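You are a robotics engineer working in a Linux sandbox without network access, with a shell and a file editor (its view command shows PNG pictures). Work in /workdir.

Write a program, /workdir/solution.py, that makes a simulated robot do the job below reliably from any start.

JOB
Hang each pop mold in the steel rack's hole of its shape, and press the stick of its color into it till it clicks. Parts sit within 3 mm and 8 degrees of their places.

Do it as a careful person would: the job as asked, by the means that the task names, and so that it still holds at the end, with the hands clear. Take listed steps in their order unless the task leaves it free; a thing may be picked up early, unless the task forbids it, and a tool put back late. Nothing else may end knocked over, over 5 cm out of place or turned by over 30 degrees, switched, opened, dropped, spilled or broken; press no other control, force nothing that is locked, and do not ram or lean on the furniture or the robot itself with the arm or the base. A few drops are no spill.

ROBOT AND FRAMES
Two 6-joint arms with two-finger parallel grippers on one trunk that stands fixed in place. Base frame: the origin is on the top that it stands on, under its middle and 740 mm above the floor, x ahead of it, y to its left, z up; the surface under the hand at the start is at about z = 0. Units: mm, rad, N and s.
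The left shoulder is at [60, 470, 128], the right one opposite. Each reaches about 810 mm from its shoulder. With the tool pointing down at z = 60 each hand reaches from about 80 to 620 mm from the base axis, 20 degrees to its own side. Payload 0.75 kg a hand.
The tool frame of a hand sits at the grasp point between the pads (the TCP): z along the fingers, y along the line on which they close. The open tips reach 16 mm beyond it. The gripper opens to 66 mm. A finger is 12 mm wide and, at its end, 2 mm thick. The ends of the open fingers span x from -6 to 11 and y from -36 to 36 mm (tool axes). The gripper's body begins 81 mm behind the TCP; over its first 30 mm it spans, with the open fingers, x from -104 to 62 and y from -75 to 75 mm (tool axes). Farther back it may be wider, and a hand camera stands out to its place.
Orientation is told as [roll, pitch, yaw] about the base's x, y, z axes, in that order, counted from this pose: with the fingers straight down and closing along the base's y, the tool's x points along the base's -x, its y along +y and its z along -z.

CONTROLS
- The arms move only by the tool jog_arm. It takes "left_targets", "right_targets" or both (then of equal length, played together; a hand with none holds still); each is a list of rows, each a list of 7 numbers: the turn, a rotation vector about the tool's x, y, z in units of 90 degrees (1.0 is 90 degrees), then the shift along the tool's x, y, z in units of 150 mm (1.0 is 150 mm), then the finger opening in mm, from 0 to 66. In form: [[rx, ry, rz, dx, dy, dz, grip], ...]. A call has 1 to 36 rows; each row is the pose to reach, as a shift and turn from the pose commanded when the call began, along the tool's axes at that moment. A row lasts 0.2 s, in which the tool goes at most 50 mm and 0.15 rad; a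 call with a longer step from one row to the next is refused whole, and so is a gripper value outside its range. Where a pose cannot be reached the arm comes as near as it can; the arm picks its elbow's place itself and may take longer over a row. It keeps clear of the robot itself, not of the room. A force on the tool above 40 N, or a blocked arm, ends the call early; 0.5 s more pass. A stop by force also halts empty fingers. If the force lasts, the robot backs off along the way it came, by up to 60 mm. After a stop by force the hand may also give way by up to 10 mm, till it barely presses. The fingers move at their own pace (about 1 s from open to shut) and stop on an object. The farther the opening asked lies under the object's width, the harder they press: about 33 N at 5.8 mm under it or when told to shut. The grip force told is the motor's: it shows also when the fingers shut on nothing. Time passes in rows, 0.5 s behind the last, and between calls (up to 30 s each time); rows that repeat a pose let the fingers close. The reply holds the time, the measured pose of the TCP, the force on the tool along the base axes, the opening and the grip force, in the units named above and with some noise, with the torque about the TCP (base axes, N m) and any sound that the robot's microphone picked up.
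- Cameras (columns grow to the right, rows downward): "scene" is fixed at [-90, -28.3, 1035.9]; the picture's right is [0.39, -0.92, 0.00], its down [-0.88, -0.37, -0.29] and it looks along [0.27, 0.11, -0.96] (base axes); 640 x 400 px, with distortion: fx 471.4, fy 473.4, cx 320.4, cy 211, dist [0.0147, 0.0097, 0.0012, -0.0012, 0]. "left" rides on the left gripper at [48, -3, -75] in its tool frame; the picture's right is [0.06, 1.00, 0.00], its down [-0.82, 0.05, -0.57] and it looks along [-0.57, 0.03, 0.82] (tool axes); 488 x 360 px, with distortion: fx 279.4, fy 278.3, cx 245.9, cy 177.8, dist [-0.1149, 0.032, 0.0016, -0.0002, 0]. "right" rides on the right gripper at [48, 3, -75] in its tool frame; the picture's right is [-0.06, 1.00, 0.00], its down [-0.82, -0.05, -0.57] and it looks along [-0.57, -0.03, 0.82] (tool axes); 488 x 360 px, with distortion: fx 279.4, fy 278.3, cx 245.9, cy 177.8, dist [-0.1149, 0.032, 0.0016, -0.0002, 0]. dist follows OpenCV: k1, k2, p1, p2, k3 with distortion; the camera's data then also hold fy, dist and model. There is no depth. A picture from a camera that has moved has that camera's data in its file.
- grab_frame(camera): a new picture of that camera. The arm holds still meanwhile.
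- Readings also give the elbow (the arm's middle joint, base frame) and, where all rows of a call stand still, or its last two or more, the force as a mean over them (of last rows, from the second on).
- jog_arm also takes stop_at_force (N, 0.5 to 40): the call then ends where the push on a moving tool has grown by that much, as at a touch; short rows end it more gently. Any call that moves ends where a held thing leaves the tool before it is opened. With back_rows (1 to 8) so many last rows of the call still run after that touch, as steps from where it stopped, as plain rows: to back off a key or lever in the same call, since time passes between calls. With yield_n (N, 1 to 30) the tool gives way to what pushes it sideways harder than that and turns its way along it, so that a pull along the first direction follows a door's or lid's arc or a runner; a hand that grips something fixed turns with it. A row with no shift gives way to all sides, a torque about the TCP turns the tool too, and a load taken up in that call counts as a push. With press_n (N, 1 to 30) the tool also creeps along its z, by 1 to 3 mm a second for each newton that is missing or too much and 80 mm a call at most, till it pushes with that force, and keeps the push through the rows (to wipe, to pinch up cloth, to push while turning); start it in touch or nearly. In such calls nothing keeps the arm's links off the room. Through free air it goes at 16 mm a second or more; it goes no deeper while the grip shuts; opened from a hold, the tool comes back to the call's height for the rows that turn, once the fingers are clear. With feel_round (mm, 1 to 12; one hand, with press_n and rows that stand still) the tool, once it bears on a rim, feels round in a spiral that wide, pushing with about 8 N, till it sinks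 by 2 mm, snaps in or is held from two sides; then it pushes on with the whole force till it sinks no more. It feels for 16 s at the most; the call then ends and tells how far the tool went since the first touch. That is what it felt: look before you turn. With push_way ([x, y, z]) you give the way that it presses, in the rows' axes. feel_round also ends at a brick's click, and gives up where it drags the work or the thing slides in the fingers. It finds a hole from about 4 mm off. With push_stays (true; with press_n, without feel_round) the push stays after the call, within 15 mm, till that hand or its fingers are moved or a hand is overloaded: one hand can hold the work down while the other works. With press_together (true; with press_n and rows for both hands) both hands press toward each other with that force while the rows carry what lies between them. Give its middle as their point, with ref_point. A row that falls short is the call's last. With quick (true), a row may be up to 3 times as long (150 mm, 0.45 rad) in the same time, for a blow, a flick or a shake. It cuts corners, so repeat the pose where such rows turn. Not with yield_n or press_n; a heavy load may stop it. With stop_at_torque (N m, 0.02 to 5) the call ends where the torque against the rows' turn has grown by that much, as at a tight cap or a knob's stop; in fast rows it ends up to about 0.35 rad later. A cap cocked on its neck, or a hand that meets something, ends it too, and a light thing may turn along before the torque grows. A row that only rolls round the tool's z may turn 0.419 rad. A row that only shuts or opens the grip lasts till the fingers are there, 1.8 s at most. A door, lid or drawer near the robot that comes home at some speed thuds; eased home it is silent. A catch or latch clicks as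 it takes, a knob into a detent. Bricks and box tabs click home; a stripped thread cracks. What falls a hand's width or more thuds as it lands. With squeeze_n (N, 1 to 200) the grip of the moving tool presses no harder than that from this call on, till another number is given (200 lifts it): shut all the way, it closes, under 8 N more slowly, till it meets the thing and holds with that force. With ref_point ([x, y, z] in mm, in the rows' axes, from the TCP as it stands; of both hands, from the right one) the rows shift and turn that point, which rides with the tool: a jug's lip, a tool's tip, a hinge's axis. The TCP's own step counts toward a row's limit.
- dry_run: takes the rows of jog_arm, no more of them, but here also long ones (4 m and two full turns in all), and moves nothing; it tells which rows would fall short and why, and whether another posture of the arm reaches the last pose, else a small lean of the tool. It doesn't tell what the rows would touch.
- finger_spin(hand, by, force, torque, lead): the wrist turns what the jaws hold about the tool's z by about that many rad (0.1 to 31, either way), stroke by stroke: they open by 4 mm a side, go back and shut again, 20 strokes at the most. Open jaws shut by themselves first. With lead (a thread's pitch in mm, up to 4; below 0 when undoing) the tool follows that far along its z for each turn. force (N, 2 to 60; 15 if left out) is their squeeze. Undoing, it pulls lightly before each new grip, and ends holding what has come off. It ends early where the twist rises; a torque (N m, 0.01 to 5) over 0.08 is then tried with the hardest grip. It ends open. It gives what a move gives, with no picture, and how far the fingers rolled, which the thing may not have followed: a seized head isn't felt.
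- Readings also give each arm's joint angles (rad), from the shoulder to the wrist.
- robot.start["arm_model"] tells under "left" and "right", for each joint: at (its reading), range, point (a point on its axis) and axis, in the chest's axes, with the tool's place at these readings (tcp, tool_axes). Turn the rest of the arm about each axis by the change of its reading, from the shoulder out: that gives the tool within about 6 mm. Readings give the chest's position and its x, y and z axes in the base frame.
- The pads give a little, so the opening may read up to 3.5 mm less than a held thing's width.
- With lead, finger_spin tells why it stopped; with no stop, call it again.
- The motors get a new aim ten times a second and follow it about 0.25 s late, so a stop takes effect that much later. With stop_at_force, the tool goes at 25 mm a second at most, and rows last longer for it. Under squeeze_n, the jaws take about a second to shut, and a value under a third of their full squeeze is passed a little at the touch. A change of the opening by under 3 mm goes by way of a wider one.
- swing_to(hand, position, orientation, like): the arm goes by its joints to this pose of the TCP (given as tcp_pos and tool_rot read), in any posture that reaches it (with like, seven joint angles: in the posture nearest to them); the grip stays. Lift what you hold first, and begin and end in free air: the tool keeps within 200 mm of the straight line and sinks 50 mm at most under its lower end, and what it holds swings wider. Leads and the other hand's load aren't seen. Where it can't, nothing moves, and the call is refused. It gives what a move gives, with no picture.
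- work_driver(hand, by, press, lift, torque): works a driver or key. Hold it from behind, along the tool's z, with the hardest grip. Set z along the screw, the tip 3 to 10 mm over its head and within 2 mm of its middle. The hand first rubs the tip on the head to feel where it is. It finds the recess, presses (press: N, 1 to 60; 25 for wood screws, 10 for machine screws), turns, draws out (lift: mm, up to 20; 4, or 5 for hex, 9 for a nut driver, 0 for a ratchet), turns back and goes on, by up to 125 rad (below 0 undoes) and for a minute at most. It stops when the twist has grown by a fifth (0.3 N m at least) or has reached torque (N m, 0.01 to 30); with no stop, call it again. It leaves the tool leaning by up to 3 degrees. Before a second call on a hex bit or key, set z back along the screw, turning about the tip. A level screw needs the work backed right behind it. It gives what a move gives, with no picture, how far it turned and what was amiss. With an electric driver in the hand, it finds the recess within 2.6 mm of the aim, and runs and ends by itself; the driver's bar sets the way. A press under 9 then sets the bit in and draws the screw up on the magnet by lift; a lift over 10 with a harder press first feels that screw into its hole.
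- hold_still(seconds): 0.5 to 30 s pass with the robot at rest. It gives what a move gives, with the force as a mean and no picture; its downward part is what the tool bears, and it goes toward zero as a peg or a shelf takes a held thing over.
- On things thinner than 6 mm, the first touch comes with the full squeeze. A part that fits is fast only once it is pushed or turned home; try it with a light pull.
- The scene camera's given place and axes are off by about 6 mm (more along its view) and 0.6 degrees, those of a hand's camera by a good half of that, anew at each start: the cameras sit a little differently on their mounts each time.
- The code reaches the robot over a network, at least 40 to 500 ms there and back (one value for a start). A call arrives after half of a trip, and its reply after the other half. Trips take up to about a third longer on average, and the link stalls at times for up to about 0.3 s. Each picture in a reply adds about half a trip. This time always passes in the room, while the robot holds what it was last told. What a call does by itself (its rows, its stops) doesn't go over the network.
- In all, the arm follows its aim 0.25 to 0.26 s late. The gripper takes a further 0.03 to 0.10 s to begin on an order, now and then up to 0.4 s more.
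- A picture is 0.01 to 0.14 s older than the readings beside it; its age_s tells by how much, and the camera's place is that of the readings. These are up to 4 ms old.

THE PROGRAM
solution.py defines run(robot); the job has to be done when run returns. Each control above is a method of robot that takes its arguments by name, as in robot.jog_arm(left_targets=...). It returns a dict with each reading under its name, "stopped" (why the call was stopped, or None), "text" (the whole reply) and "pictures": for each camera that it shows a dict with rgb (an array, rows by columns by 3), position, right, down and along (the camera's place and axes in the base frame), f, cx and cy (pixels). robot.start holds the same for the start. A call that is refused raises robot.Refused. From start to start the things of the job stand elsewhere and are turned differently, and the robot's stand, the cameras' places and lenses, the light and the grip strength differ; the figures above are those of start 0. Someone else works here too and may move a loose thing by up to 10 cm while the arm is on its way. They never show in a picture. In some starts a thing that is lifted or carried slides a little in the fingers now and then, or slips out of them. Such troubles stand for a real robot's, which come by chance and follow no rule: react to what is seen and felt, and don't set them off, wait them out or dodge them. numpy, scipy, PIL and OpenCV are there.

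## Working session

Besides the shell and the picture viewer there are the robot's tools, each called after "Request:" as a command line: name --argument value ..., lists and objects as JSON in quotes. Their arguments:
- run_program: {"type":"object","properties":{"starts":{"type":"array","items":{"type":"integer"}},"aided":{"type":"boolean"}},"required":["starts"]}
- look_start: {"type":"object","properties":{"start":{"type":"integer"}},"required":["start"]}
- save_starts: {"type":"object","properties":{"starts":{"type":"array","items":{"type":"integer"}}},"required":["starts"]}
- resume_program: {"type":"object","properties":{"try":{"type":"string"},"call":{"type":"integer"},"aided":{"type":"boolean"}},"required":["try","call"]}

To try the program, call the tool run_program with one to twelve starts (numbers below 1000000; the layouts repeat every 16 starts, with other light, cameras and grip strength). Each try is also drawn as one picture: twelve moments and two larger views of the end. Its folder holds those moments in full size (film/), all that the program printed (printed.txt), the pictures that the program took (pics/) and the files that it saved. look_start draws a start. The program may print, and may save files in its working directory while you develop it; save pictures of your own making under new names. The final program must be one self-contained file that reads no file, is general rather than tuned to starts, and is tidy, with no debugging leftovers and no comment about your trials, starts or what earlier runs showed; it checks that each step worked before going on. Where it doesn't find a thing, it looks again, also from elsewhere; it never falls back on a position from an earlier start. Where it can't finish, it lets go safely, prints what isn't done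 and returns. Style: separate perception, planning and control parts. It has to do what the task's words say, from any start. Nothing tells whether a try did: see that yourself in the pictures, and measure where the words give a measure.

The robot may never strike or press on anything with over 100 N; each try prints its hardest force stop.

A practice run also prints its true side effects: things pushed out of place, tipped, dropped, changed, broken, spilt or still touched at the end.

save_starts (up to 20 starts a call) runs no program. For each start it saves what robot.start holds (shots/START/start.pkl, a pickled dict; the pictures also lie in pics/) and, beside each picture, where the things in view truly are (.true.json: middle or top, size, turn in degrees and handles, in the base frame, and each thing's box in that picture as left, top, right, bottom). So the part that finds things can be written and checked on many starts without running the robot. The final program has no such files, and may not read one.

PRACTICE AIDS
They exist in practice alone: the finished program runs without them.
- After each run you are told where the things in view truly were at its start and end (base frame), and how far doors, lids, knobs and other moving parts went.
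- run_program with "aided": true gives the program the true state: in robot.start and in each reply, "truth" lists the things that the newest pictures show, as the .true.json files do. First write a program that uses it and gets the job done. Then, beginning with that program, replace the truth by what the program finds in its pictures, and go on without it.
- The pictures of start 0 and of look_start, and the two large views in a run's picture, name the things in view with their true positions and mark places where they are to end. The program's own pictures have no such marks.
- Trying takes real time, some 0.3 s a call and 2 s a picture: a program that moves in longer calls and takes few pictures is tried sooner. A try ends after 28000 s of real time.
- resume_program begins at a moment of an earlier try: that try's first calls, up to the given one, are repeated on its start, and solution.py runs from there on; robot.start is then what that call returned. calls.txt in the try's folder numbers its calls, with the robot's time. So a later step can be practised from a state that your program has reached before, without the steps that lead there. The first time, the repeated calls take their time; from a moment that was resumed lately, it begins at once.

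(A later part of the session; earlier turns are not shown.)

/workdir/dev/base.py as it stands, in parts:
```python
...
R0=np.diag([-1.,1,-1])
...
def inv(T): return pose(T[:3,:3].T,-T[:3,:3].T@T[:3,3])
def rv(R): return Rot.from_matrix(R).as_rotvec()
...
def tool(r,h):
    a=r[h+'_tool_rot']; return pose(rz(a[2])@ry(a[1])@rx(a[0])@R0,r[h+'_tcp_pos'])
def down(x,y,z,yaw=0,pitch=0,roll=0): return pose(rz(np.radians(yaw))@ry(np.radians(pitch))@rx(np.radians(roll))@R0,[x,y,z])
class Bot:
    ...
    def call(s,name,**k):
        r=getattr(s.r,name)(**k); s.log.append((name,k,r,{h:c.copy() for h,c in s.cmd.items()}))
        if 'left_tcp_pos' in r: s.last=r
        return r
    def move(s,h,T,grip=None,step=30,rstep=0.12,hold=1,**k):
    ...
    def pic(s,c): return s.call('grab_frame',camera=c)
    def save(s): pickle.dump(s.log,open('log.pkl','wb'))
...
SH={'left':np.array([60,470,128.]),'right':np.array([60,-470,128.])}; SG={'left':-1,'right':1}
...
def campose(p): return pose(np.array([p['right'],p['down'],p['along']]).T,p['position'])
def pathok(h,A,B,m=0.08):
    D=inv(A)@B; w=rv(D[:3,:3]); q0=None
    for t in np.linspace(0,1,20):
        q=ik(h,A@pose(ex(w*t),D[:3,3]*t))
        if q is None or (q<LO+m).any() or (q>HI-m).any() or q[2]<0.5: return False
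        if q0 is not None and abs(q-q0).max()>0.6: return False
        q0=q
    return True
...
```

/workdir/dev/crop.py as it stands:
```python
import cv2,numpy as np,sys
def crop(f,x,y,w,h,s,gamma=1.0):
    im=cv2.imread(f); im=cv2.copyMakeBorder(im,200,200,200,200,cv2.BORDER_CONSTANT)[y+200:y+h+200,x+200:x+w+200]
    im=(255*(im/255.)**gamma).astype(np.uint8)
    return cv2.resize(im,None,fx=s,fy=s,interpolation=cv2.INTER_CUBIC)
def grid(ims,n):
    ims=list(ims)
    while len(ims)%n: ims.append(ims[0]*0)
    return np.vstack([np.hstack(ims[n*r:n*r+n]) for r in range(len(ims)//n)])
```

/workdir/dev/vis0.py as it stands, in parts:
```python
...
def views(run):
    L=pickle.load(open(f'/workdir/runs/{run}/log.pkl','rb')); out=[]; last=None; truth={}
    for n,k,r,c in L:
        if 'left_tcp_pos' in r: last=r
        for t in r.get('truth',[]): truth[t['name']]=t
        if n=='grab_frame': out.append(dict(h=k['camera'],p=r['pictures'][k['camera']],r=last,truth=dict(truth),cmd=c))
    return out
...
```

Request:
run_program --starts '[3]'

```text
start 3: the program ran to its end; ended at 141 s after 162 calls; force stops 0; side effects: none; picture: runs/006_start3/film.png
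truly, at the start (base frame, mm): steel mold rack middle [261.0, 98.0, 36.0], turned -85.0 degrees; red pop mold middle [142.0, 159.0, 41.0], turned 88.0 degrees; yellow pop mold middle [368.0, 556.0, 41.0], turned 77.0 degrees; green pop mold middle [245.0, 515.0, 41.0], turned 52.0 degrees; purple pop mold middle [412.0, 218.0, 41.0], turned -35.0 degrees; orange pop mold middle [273.0, 361.0, 41.0], turned -12.0 degrees; red pop stick middle [420.0, -436.0, 27.0], turned -159.0 degrees; yellow pop stick middle [383.0, -123.0, 27.0], turned 5.0 degrees; green pop stick middle [24.0, -256.0, 27.0], turned 77.0 degrees; purple pop stick middle [92.0, 13.0, 27.0], turned 20.0 degrees; orange pop stick middle [339.0, -27.0, 27.0], turned -62.0 degrees; drying block middle [245.0, -205.0, 26.0], turned -90.0 degrees; ice pop leaflet middle [612.0, 191.0, 133.0], turned -101.0 degrees
truly, at the end (base frame, mm): steel mold rack middle [261.0, 98.0, 36.0], turned -85.0 degrees; red pop mold middle [142.0, 159.0, 41.0], turned 88.0 degrees; yellow pop mold middle [368.0, 556.0, 41.0], turned 77.0 degrees; green pop mold middle [245.0, 515.0, 41.0], turned 52.0 degrees; purple pop mold middle [412.0, 218.0, 41.0], turned -35.0 degrees; orange pop mold middle [273.0, 361.0, 41.0], turned -12.0 degrees; red pop stick middle [420.0, -436.0, 27.0], turned -159.0 degrees; yellow pop stick middle [383.0, -123.0, 27.0], turned 5.0 degrees; green pop stick middle [24.0, -256.0, 27.0], turned 77.0 degrees; purple pop stick middle [92.0, 13.0, 27.0], turned 20.0 degrees; orange pop stick middle [339.0, -27.0, 27.0], turned -62.0 degrees; drying block middle [245.0, -205.0, 26.0], turned -90.0 degrees; ice pop leaflet middle [612.0, 191.0, 133.0], turned -101.0 degrees
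```

```bash
cd /workdir; d=$(ls -d runs/* | tail -1); grep '^X' $d/say.txt; python3 - $d <<'E'
import pickle,sys,numpy as np
np.set_printoptions(linewidth=220,suppress=True)
o=pickle.load(open(sys.argv[1]+'/out.pkl','rb'))
for k in range(4):
    s=o[36*k:36*k+36]; e=np.array([(a[1]-a[2])*1000 for a in s]); print(s[0][0])
    for j in range(6): print(j,' '.join(f'{x:3.0f}' for x in e[2:,j]))
E
```

```text
X left [ 48.50375107  -2.97475495 -75.04603231] [282.0, 350.9, 262.1] [234.4 347.4 337.7]
X left [ 48.5537105   -2.97542524 -74.95027713] [281.8, 350.9, 262.0] [234.3 347.4 337.6]
X left [ 48.5537105   -2.97542524 -74.95027713] [281.7, 350.9, 261.9] [234.2 347.4 337.5]
X right [ 47.97309781   3.86832066 -75.02424929] [283.3, -350.8, 264.3] [ 236.6 -346.5  340.1]
X right [ 47.8659341    3.96057929 -75.12673402] [283.1, -350.8, 264.2] [ 236.5 -346.5  340.1]
X right [ 48.09140979   3.86159014 -74.98209403] [283.0, -350.8, 264.1] [ 236.4 -346.6  340. ]
left
0   5   5   6   1   6   2  -2  -6  -4  -5  -5  -5  -5  -7  -8  -6  -9  -5  -8  -5  -6  -4  -1   5   7   8   5   6   6   5   6   6   5   6
1  -7  -3  -5  -1  -3  -1  -7 -11 -15 -20 -24 -21 -23 -24 -24 -26 -27 -27 -29 -26 -26 -27 -21 -18 -14  -9  -6  -8  -3  -5  -8  -5  -9  -5
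2  18  18  18  15  19  15   9   7   5   4   6   4   2   2   3   8   6   7  10   9   9   6  13  18  20  20  18  19  18  19  17  18  21  20
3   2   1   3   6   3   6  -3  -2  -5  -2  -1  -2  -2  -1   2  -1   3  -0   1  -1  -1  -4   1  -2   1  -2   3   2   3   3   3   4   2   2
4 -24 -18 -19 -16 -23 -17 -22 -27 -25 -24 -26 -17 -21 -23 -24 -26 -26 -27 -29 -25 -22 -24 -20 -19 -20 -19 -19 -25 -21 -23 -23 -19 -25 -20
5   3   2   3  -1   2  -3   1  -3   0  -2  -1   0   1  -1  -5  -1  -3  -7  -9  -6  -4  -3   1   7   7   7   3   3   3   2   2   6   4   4
left
0   3   7   3   4   7   4  -0  -4  -7  -7  -7  -9  -7  -7  -9  -7  -9  -8  -8  -9  -7  -7  -3   1   6   5   6   7   5   6   5   9   8   6
1  -1  -1  -3  -2  -0   0  -6 -10 -15 -18 -21 -24 -20 -22 -20 -24 -23 -23 -19 -22 -19 -22 -18 -13  -9  -4  -4  -4  -4  -2  -3  -1   0  -2
2  18  18  18  19  17  17  13   9   5   4   4   6   6   6   4   8   6   7   3   6   3   7  12  15  16  17  19  21  20  21  20  20  17  20
3   5   2   2   3  -0   3  -1  -4  -2   1  -4  -0  -2   1   2   0  -0  -1  -1  -1  -3  -2   4   6   2   5   0   0   4   3   2  -0   3   3
4 -14 -14 -14 -15 -15 -14 -20 -21 -18 -19 -23 -20 -19 -21 -19 -23 -23 -24 -20 -22 -20 -22 -20 -15 -15 -14 -16 -20 -16 -20 -17 -18 -15 -16
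5  -1   1   4   2   2  -1  -6 -11 -14 -11  -8  -6 -10  -7  -9 -11  -9 -11  -9  -8 -10  -8  -3   1   4  -0  -2   1  -4  -1   3   3  -1   1
right
0   6   7   4   7   5   8   3  -1  -5  -3  -4  -6  -3  -1  -4  -6  -2  -3  -5  -2  -2  -5  -1   3   5   8   9   6   8   5   8   5   7   4
1  -3   1   4   5   3   3  -1  -5  -9 -13 -17 -20 -20 -20 -20 -21 -23 -20 -20 -21 -19 -20 -16 -11  -7  -3  -0   3   5   1   5   6   5   3
2  17  21  18  19  22  21  16  12   8   5   6  12  12  10  10  11  14  11   9  11  11   9  14  17  22  19  21  18  19  24  18  17  18  18
3   2   1   3   1   4   1  -3   1  -1  -3  -5   1  -2  -5  -3   1  -3  -3  -2  -6  -4  -2   3  -0   2   0  -2   1  -2   2   0   2   1   4
4 -21 -25 -21 -22 -24 -27 -30 -25 -26 -29 -28 -31 -32 -31 -31 -33 -33 -28 -30 -32 -27 -29 -26 -27 -25 -21 -25 -23 -23 -28 -23 -21 -20 -27
5   9   8  12  10   6   8   6   2  -3   2   3   3   7   9   8   6   8   6   6  10  10   7   8  11  12  13  12   7  11   7  11  11   8   4
right
0  10   9   9  10  11   9   5   0  -4  -2  -1  -1  -4  -2  -1  -3  -3   1  -2  -4  -3  -1   2   7   8   9  12   8   9   8   8   9  11   9
1  -0  -1  -4   1   1   0  -4  -8 -12 -15 -20 -21 -20 -19 -19 -16 -20 -21 -24 -19 -21 -23 -19 -14 -10  -6  -4  -7  -2  -4  -2  -3  -2  -1
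2  23  27  29  25  26  28  23  18  15  16  14  15  17  13  12  12  13  14  19  17  14  17  22  25  25  27  29  29  26  31  26  26  27  27
3   2   4   5   2   2   4   1   3   0  -3  -4  -4   3   0  -2  -1   1  -2  -4  -2  -1  -4   2   4   3   2  -2   1   0   3   4   5   3   2
4 -21 -26 -28 -23 -24 -25 -30 -29 -31 -30 -29 -31 -33 -30 -29 -26 -29 -28 -32 -27 -28 -32 -28 -23 -22 -26 -24 -27 -22 -27 -24 -25 -26 -22
5   9  12  10  10   8  10   6   2  -1   4  -1   4   1  -2   1   1   4   2   3   2   4   1   6   8   9  11  12  13  11   6   9   5  10  14
```

```bash
cd /workdir/dev; python3 - <<'E'
from vis0 import *
Xn={h:np.array([48,-3*s,-75.,1]) for h,s in(('left',1),('right',-1))}
for run in['004_start1','004_start2','004_start11']:
    L=pickle.load(open(f'/workdir/runs/{run}/log.pkl','rb')); st=L[0][2]
    for h in SH:
        vs=[v for v in views(run) if v['h']==h]
        if not vs: continue
        A=[];b=[]
        for v in vs:
            T=tool(v['r'],h); A.append(np.c_[T[:3,:3],np.eye(3)]); b.append(v['p']['position']-T[:3,3])
        A=np.vstack(A);b=np.concatenate(b);x=np.linalg.lstsq(A,b,rcond=None)[0]
        Rr=np.array([rv(tool(v['r'],h)[:3,:3].T@campose(v['p'])[:3,:3]) for v in vs])
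        print(run,h,x,(b-A@x).std().round(2),'start',st['pictures'][h]['position']-(tool(st,h)@Xn[h])[:3],Rr.mean(0).round(4).tolist(),Rr.std(0)*1000)
E
```

```text
004_start1 left [ 47.97  -2.81 -74.57   0.56  -0.34   0.5 ] 0.19 start [ 0.37 -0.24 -0.21] [-0.4901, -0.4615, 1.46] [1.06 1.13 0.73]
004_start1 right [ 47.88   2.91 -74.58  -0.52  -0.65   0.2 ] 0.15 start [-0.47 -0.92 -0.19] [-0.4686, -0.4977, 1.5753] [0.93 0.79 0.48]
004_start2 left [ 47.91  -2.95 -74.49   0.36   0.54   0.58] 0.12 start [0.47 0.74 0.2 ] [-0.4894, -0.4613, 1.4585] [1.42 1.02 0.83]
004_start2 right [ 47.96   2.88 -74.59   0.54  -0.58   0.18] 0.17 start [ 0.68 -0.88 -0.01] [-0.4692, -0.4979, 1.574] [1.39 1.29 0.87]
004_start11 right [ 47.93   2.84 -74.61   0.51   0.64   0.19] 0.14 start [ 0.72  0.57 -0.3 ] [-0.4687, -0.4984, 1.5753] [0.72 1.07 0.65]
```

```bash
cd /workdir; cat > dev/e5.py <<'E'
def run(robot):
    b=Bot(robot); rng=np.random.default_rng(2)
    for h in SH: b.cmd[h][:3,:3]=R0
    park={h:down(260,-480*SG[h],300) for h in SH}
    try:
        for h in SH: b.move(h,park[h])
        things={t['name']:t for t in robot.start['truth']+b.pic('scene')['truth']}
        rack=things['steel mold rack']; lf=things.get('ice pop leaflet',{'centre':[560,0,0]})
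        for h in SH:
            X=inv(tool(robot.start,h))@campose(robot.start['pictures'][h])
            jobs=[(rack,7)]+[(t,4) for n,t in things.items() if n.endswith(('mold','stick')) and ((t['centre'][1]>0)==(h=='left'))]
            for t,N in jobs:
                n=0; c=np.array(t['centre']); c[2]=72 if t is rack else 75 if t['name'].endswith('mold') and t['tilt']<10 else c[2]
                for tries in range(1500):
                    if t is rack: T=down(0,0,0,rack['yaw']+90+180*rng.integers(2)+rng.normal()*35,rng.uniform(-15,40),rng.normal()*15); d=rng.uniform(170,260)
                    else: T=down(0,0,0,rng.uniform(-180,180),[20,0,-25,rng.uniform(-30,30)][n],rng.normal()*5); d=rng.uniform(130,190)+tries/20
                    ray=(T@X)[:3,:3]@np.array([0,-0.33,1]); ray/=np.linalg.norm(ray)
                    T[:3,3]=c-ray*d-(T@X)[:3,3]
                    w=T[:3,3]-150*T[:3,2]; xm=lf['centre'][0]-150
                    if T[2,3]<125 or np.hypot(*w[:2])<170 or np.hypot(*T[:2,3])<120 or w[0]>xm or T[0,3]>xm or w[1]>560 or not pathok(h,b.cmd[h],T): continue
                    b.move(h,T,hold=2); b.pic(h); n+=1
                    if n>=N: break
            if pathok(h,b.cmd[h],park[h]): b.move(h,park[h])
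            else: b.call('swing_to',hand=h,position=list(park[h][:3,3]),orientation=[0,0,0])
    finally:
        b.save()
E
cat dev/base.py dev/e5.py > solution.py
```

```text
(no output)
```

Request:
run_program --starts '[7,12,9]' --aided true

```text
start 7: the program ran to its end; ended at 228 s after 113 calls; force stops 0; side effects: none; picture: runs/007_start7/film.png
truly, at the start (base frame, mm): steel mold rack middle [196.0, 172.0, 36.0], turned -88.0 degrees; red pop mold middle [348.0, 154.0, 41.0], turned -117.0 degrees; yellow pop mold middle [42.0, 204.0, 41.0], turned 104.0 degrees; green pop mold middle [197.0, 461.0, 41.0], turned -169.0 degrees; purple pop mold middle [362.0, 257.0, 41.0], turned -34.0 degrees; orange pop mold middle [341.0, 393.0, 41.0], turned 164.0 degrees; red pop stick middle [151.0, -307.0, 56.0], turned 35.0 degrees; yellow pop stick middle [382.0, 52.0, 27.0], turned 22.0 degrees; green pop stick middle [407.0, 120.0, 23.0], turned -39.0 degrees; purple pop stick middle [24.0, -274.0, 27.0], turned 136.0 degrees; orange pop stick middle [332.0, -349.0, 27.0], turned 1.0 degrees; ice pop leaflet middle [590.0, 44.0, 133.0], turned -92.0 degrees; drying block middle [195.0, -205.0, 26.0], turned -90.0 degrees
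truly, at the end (base frame, mm): steel mold rack middle [196.0, 172.0, 36.0], turned -88.0 degrees; red pop mold middle [348.0, 154.0, 41.0], turned -117.0 degrees; yellow pop mold middle [42.0, 204.0, 41.0], turned 104.0 degrees; green pop mold middle [197.0, 461.0, 41.0], turned -169.0 degrees; purple pop mold middle [362.0, 257.0, 41.0], turned -34.0 degrees; orange pop mold middle [341.0, 393.0, 41.0], turned 164.0 degrees; red pop stick middle [151.0, -307.0, 56.0], turned 35.0 degrees; yellow pop stick middle [382.0, 52.0, 27.0], turned 22.0 degrees; green pop stick middle [407.0, 120.0, 23.0], turned -39.0 degrees; purple pop stick middle [24.0, -274.0, 27.0], turned 136.0 degrees; orange pop stick middle [332.0, -349.0, 27.0], turned 1.0 degrees; drying block middle [195.0, -205.0, 26.0], turned -90.0 degrees; pop bag carton middle [620.0, 590.0, 85.0], turned -97.0 degrees

start 12: the program ran to its end; ended at 212 s after 113 calls; force stops 0; side effects: none; picture: runs/007_start12/film.png
truly, at the start (base frame, mm): steel mold rack middle [291.0, 55.0, 36.0], turned 179.0 degrees; red pop mold middle [176.0, 307.0, 41.0], turned -46.0 degrees; yellow pop mold middle [263.0, 173.0, 41.0], turned 47.0 degrees; green pop mold middle [306.0, 471.0, 41.0], turned 125.0 degrees; purple pop mold middle [317.0, 256.0, 41.0], turned -93.0 degrees; orange pop mold middle [207.0, 382.0, 21.0], turned -96.0 degrees; red pop stick middle [65.0, -273.0, 56.0], turned -25.0 degrees; yellow pop stick middle [343.0, -146.0, 27.0], turned 42.0 degrees; green pop stick middle [44.0, -121.0, 27.0], turned -57.0 degrees; purple pop stick middle [386.0, -270.0, 27.0], turned 76.0 degrees; orange pop stick middle [373.0, -201.0, 27.0], turned -55.0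 degrees; drying block middle [136.0, -254.0, 26.0], turned -101.0 degrees; ice pop leaflet middle [617.0, 90.0, 133.0], turned -81.0 degrees
truly, at the end (base frame, mm): steel mold rack middle [291.0, 55.0, 36.0], turned 179.0 degrees; red pop mold middle [176.0, 307.0, 41.0], turned -46.0 degrees; yellow pop mold middle [263.0, 173.0, 41.0], turned 47.0 degrees; green pop mold middle [306.0, 471.0, 41.0], turned 125.0 degrees; purple pop mold middle [317.0, 256.0, 41.0], turned -93.0 degrees; orange pop mold middle [207.0, 382.0, 21.0], turned -96.0 degrees; red pop stick middle [65.0, -273.0, 56.0], turned -25.0 degrees; yellow pop stick middle [343.0, -146.0, 27.0], turned 42.0 degrees; green pop stick middle [44.0, -121.0, 27.0], turned -57.0 degrees; purple pop stick middle [386.0, -270.0, 27.0], turned 76.0 degrees; orange pop stick middle [373.0, -201.0, 27.0], turned -55.0 degrees; drying block middle [136.0, -254.0, 26.0], turned -101.0 degrees

start 9: the program ran to its end; ended at 227 s after 113 calls; force stops 0; side effects: none; picture: runs/007_start9/film.png
truly, at the start (base frame, mm): steel mold rack middle [239.0, -45.0, 36.0], turned 11.0 degrees; red pop mold middle [25.0, 290.0, 41.0], turned 102.0 degrees; yellow pop mold middle [31.0, 213.0, 41.0], turned -101.0 degrees; green pop mold middle [443.0, 240.0, 41.0], turned 154.0 degrees; purple pop mold middle [288.0, 302.0, 41.0], turned -54.0 degrees; orange pop mold middle [394.0, 108.0, 41.0], turned -60.0 degrees; red pop stick middle [151.0, -213.0, 56.0], turned 41.0 degrees; yellow pop stick middle [392.0, -317.0, 27.0], turned -6.0 degrees; green pop stick middle [203.0, -404.0, 23.0], turned -34.0 degrees; purple pop stick middle [114.0, -254.0, 27.0], turned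 -92.0 degrees; orange pop stick middle [487.0, -177.0, 27.0], turned 92.0 degrees; drying block middle [219.0, -241.0, 26.0], turned -90.0 degrees; ice pop leaflet middle [641.0, -85.0, 133.0], turned -86.0 degrees
truly, at the end (base frame, mm): steel mold rack middle [239.0, -45.0, 36.0], turned 11.0 degrees; red pop mold middle [25.0, 290.0, 41.0], turned 102.0 degrees; yellow pop mold middle [31.0, 213.0, 41.0], turned -101.0 degrees; green pop mold middle [443.0, 240.0, 41.0], turned 154.0 degrees; purple pop mold middle [288.0, 302.0, 41.0], turned -54.0 degrees; orange pop mold middle [394.0, 108.0, 41.0], turned -60.0 degrees; red pop stick middle [151.0, -213.0, 56.0], turned 41.0 degrees; yellow pop stick middle [392.0, -317.0, 27.0], turned -6.0 degrees; green pop stick middle [203.0, -404.0, 23.0], turned -34.0 degrees; purple pop stick middle [114.0, -254.0, 27.0], turned -92.0 degrees; orange pop stick middle [487.0, -177.0, 27.0], turned 92.0 degrees; drying block middle [219.0, -241.0, 26.0], turned -90.0 degrees
```

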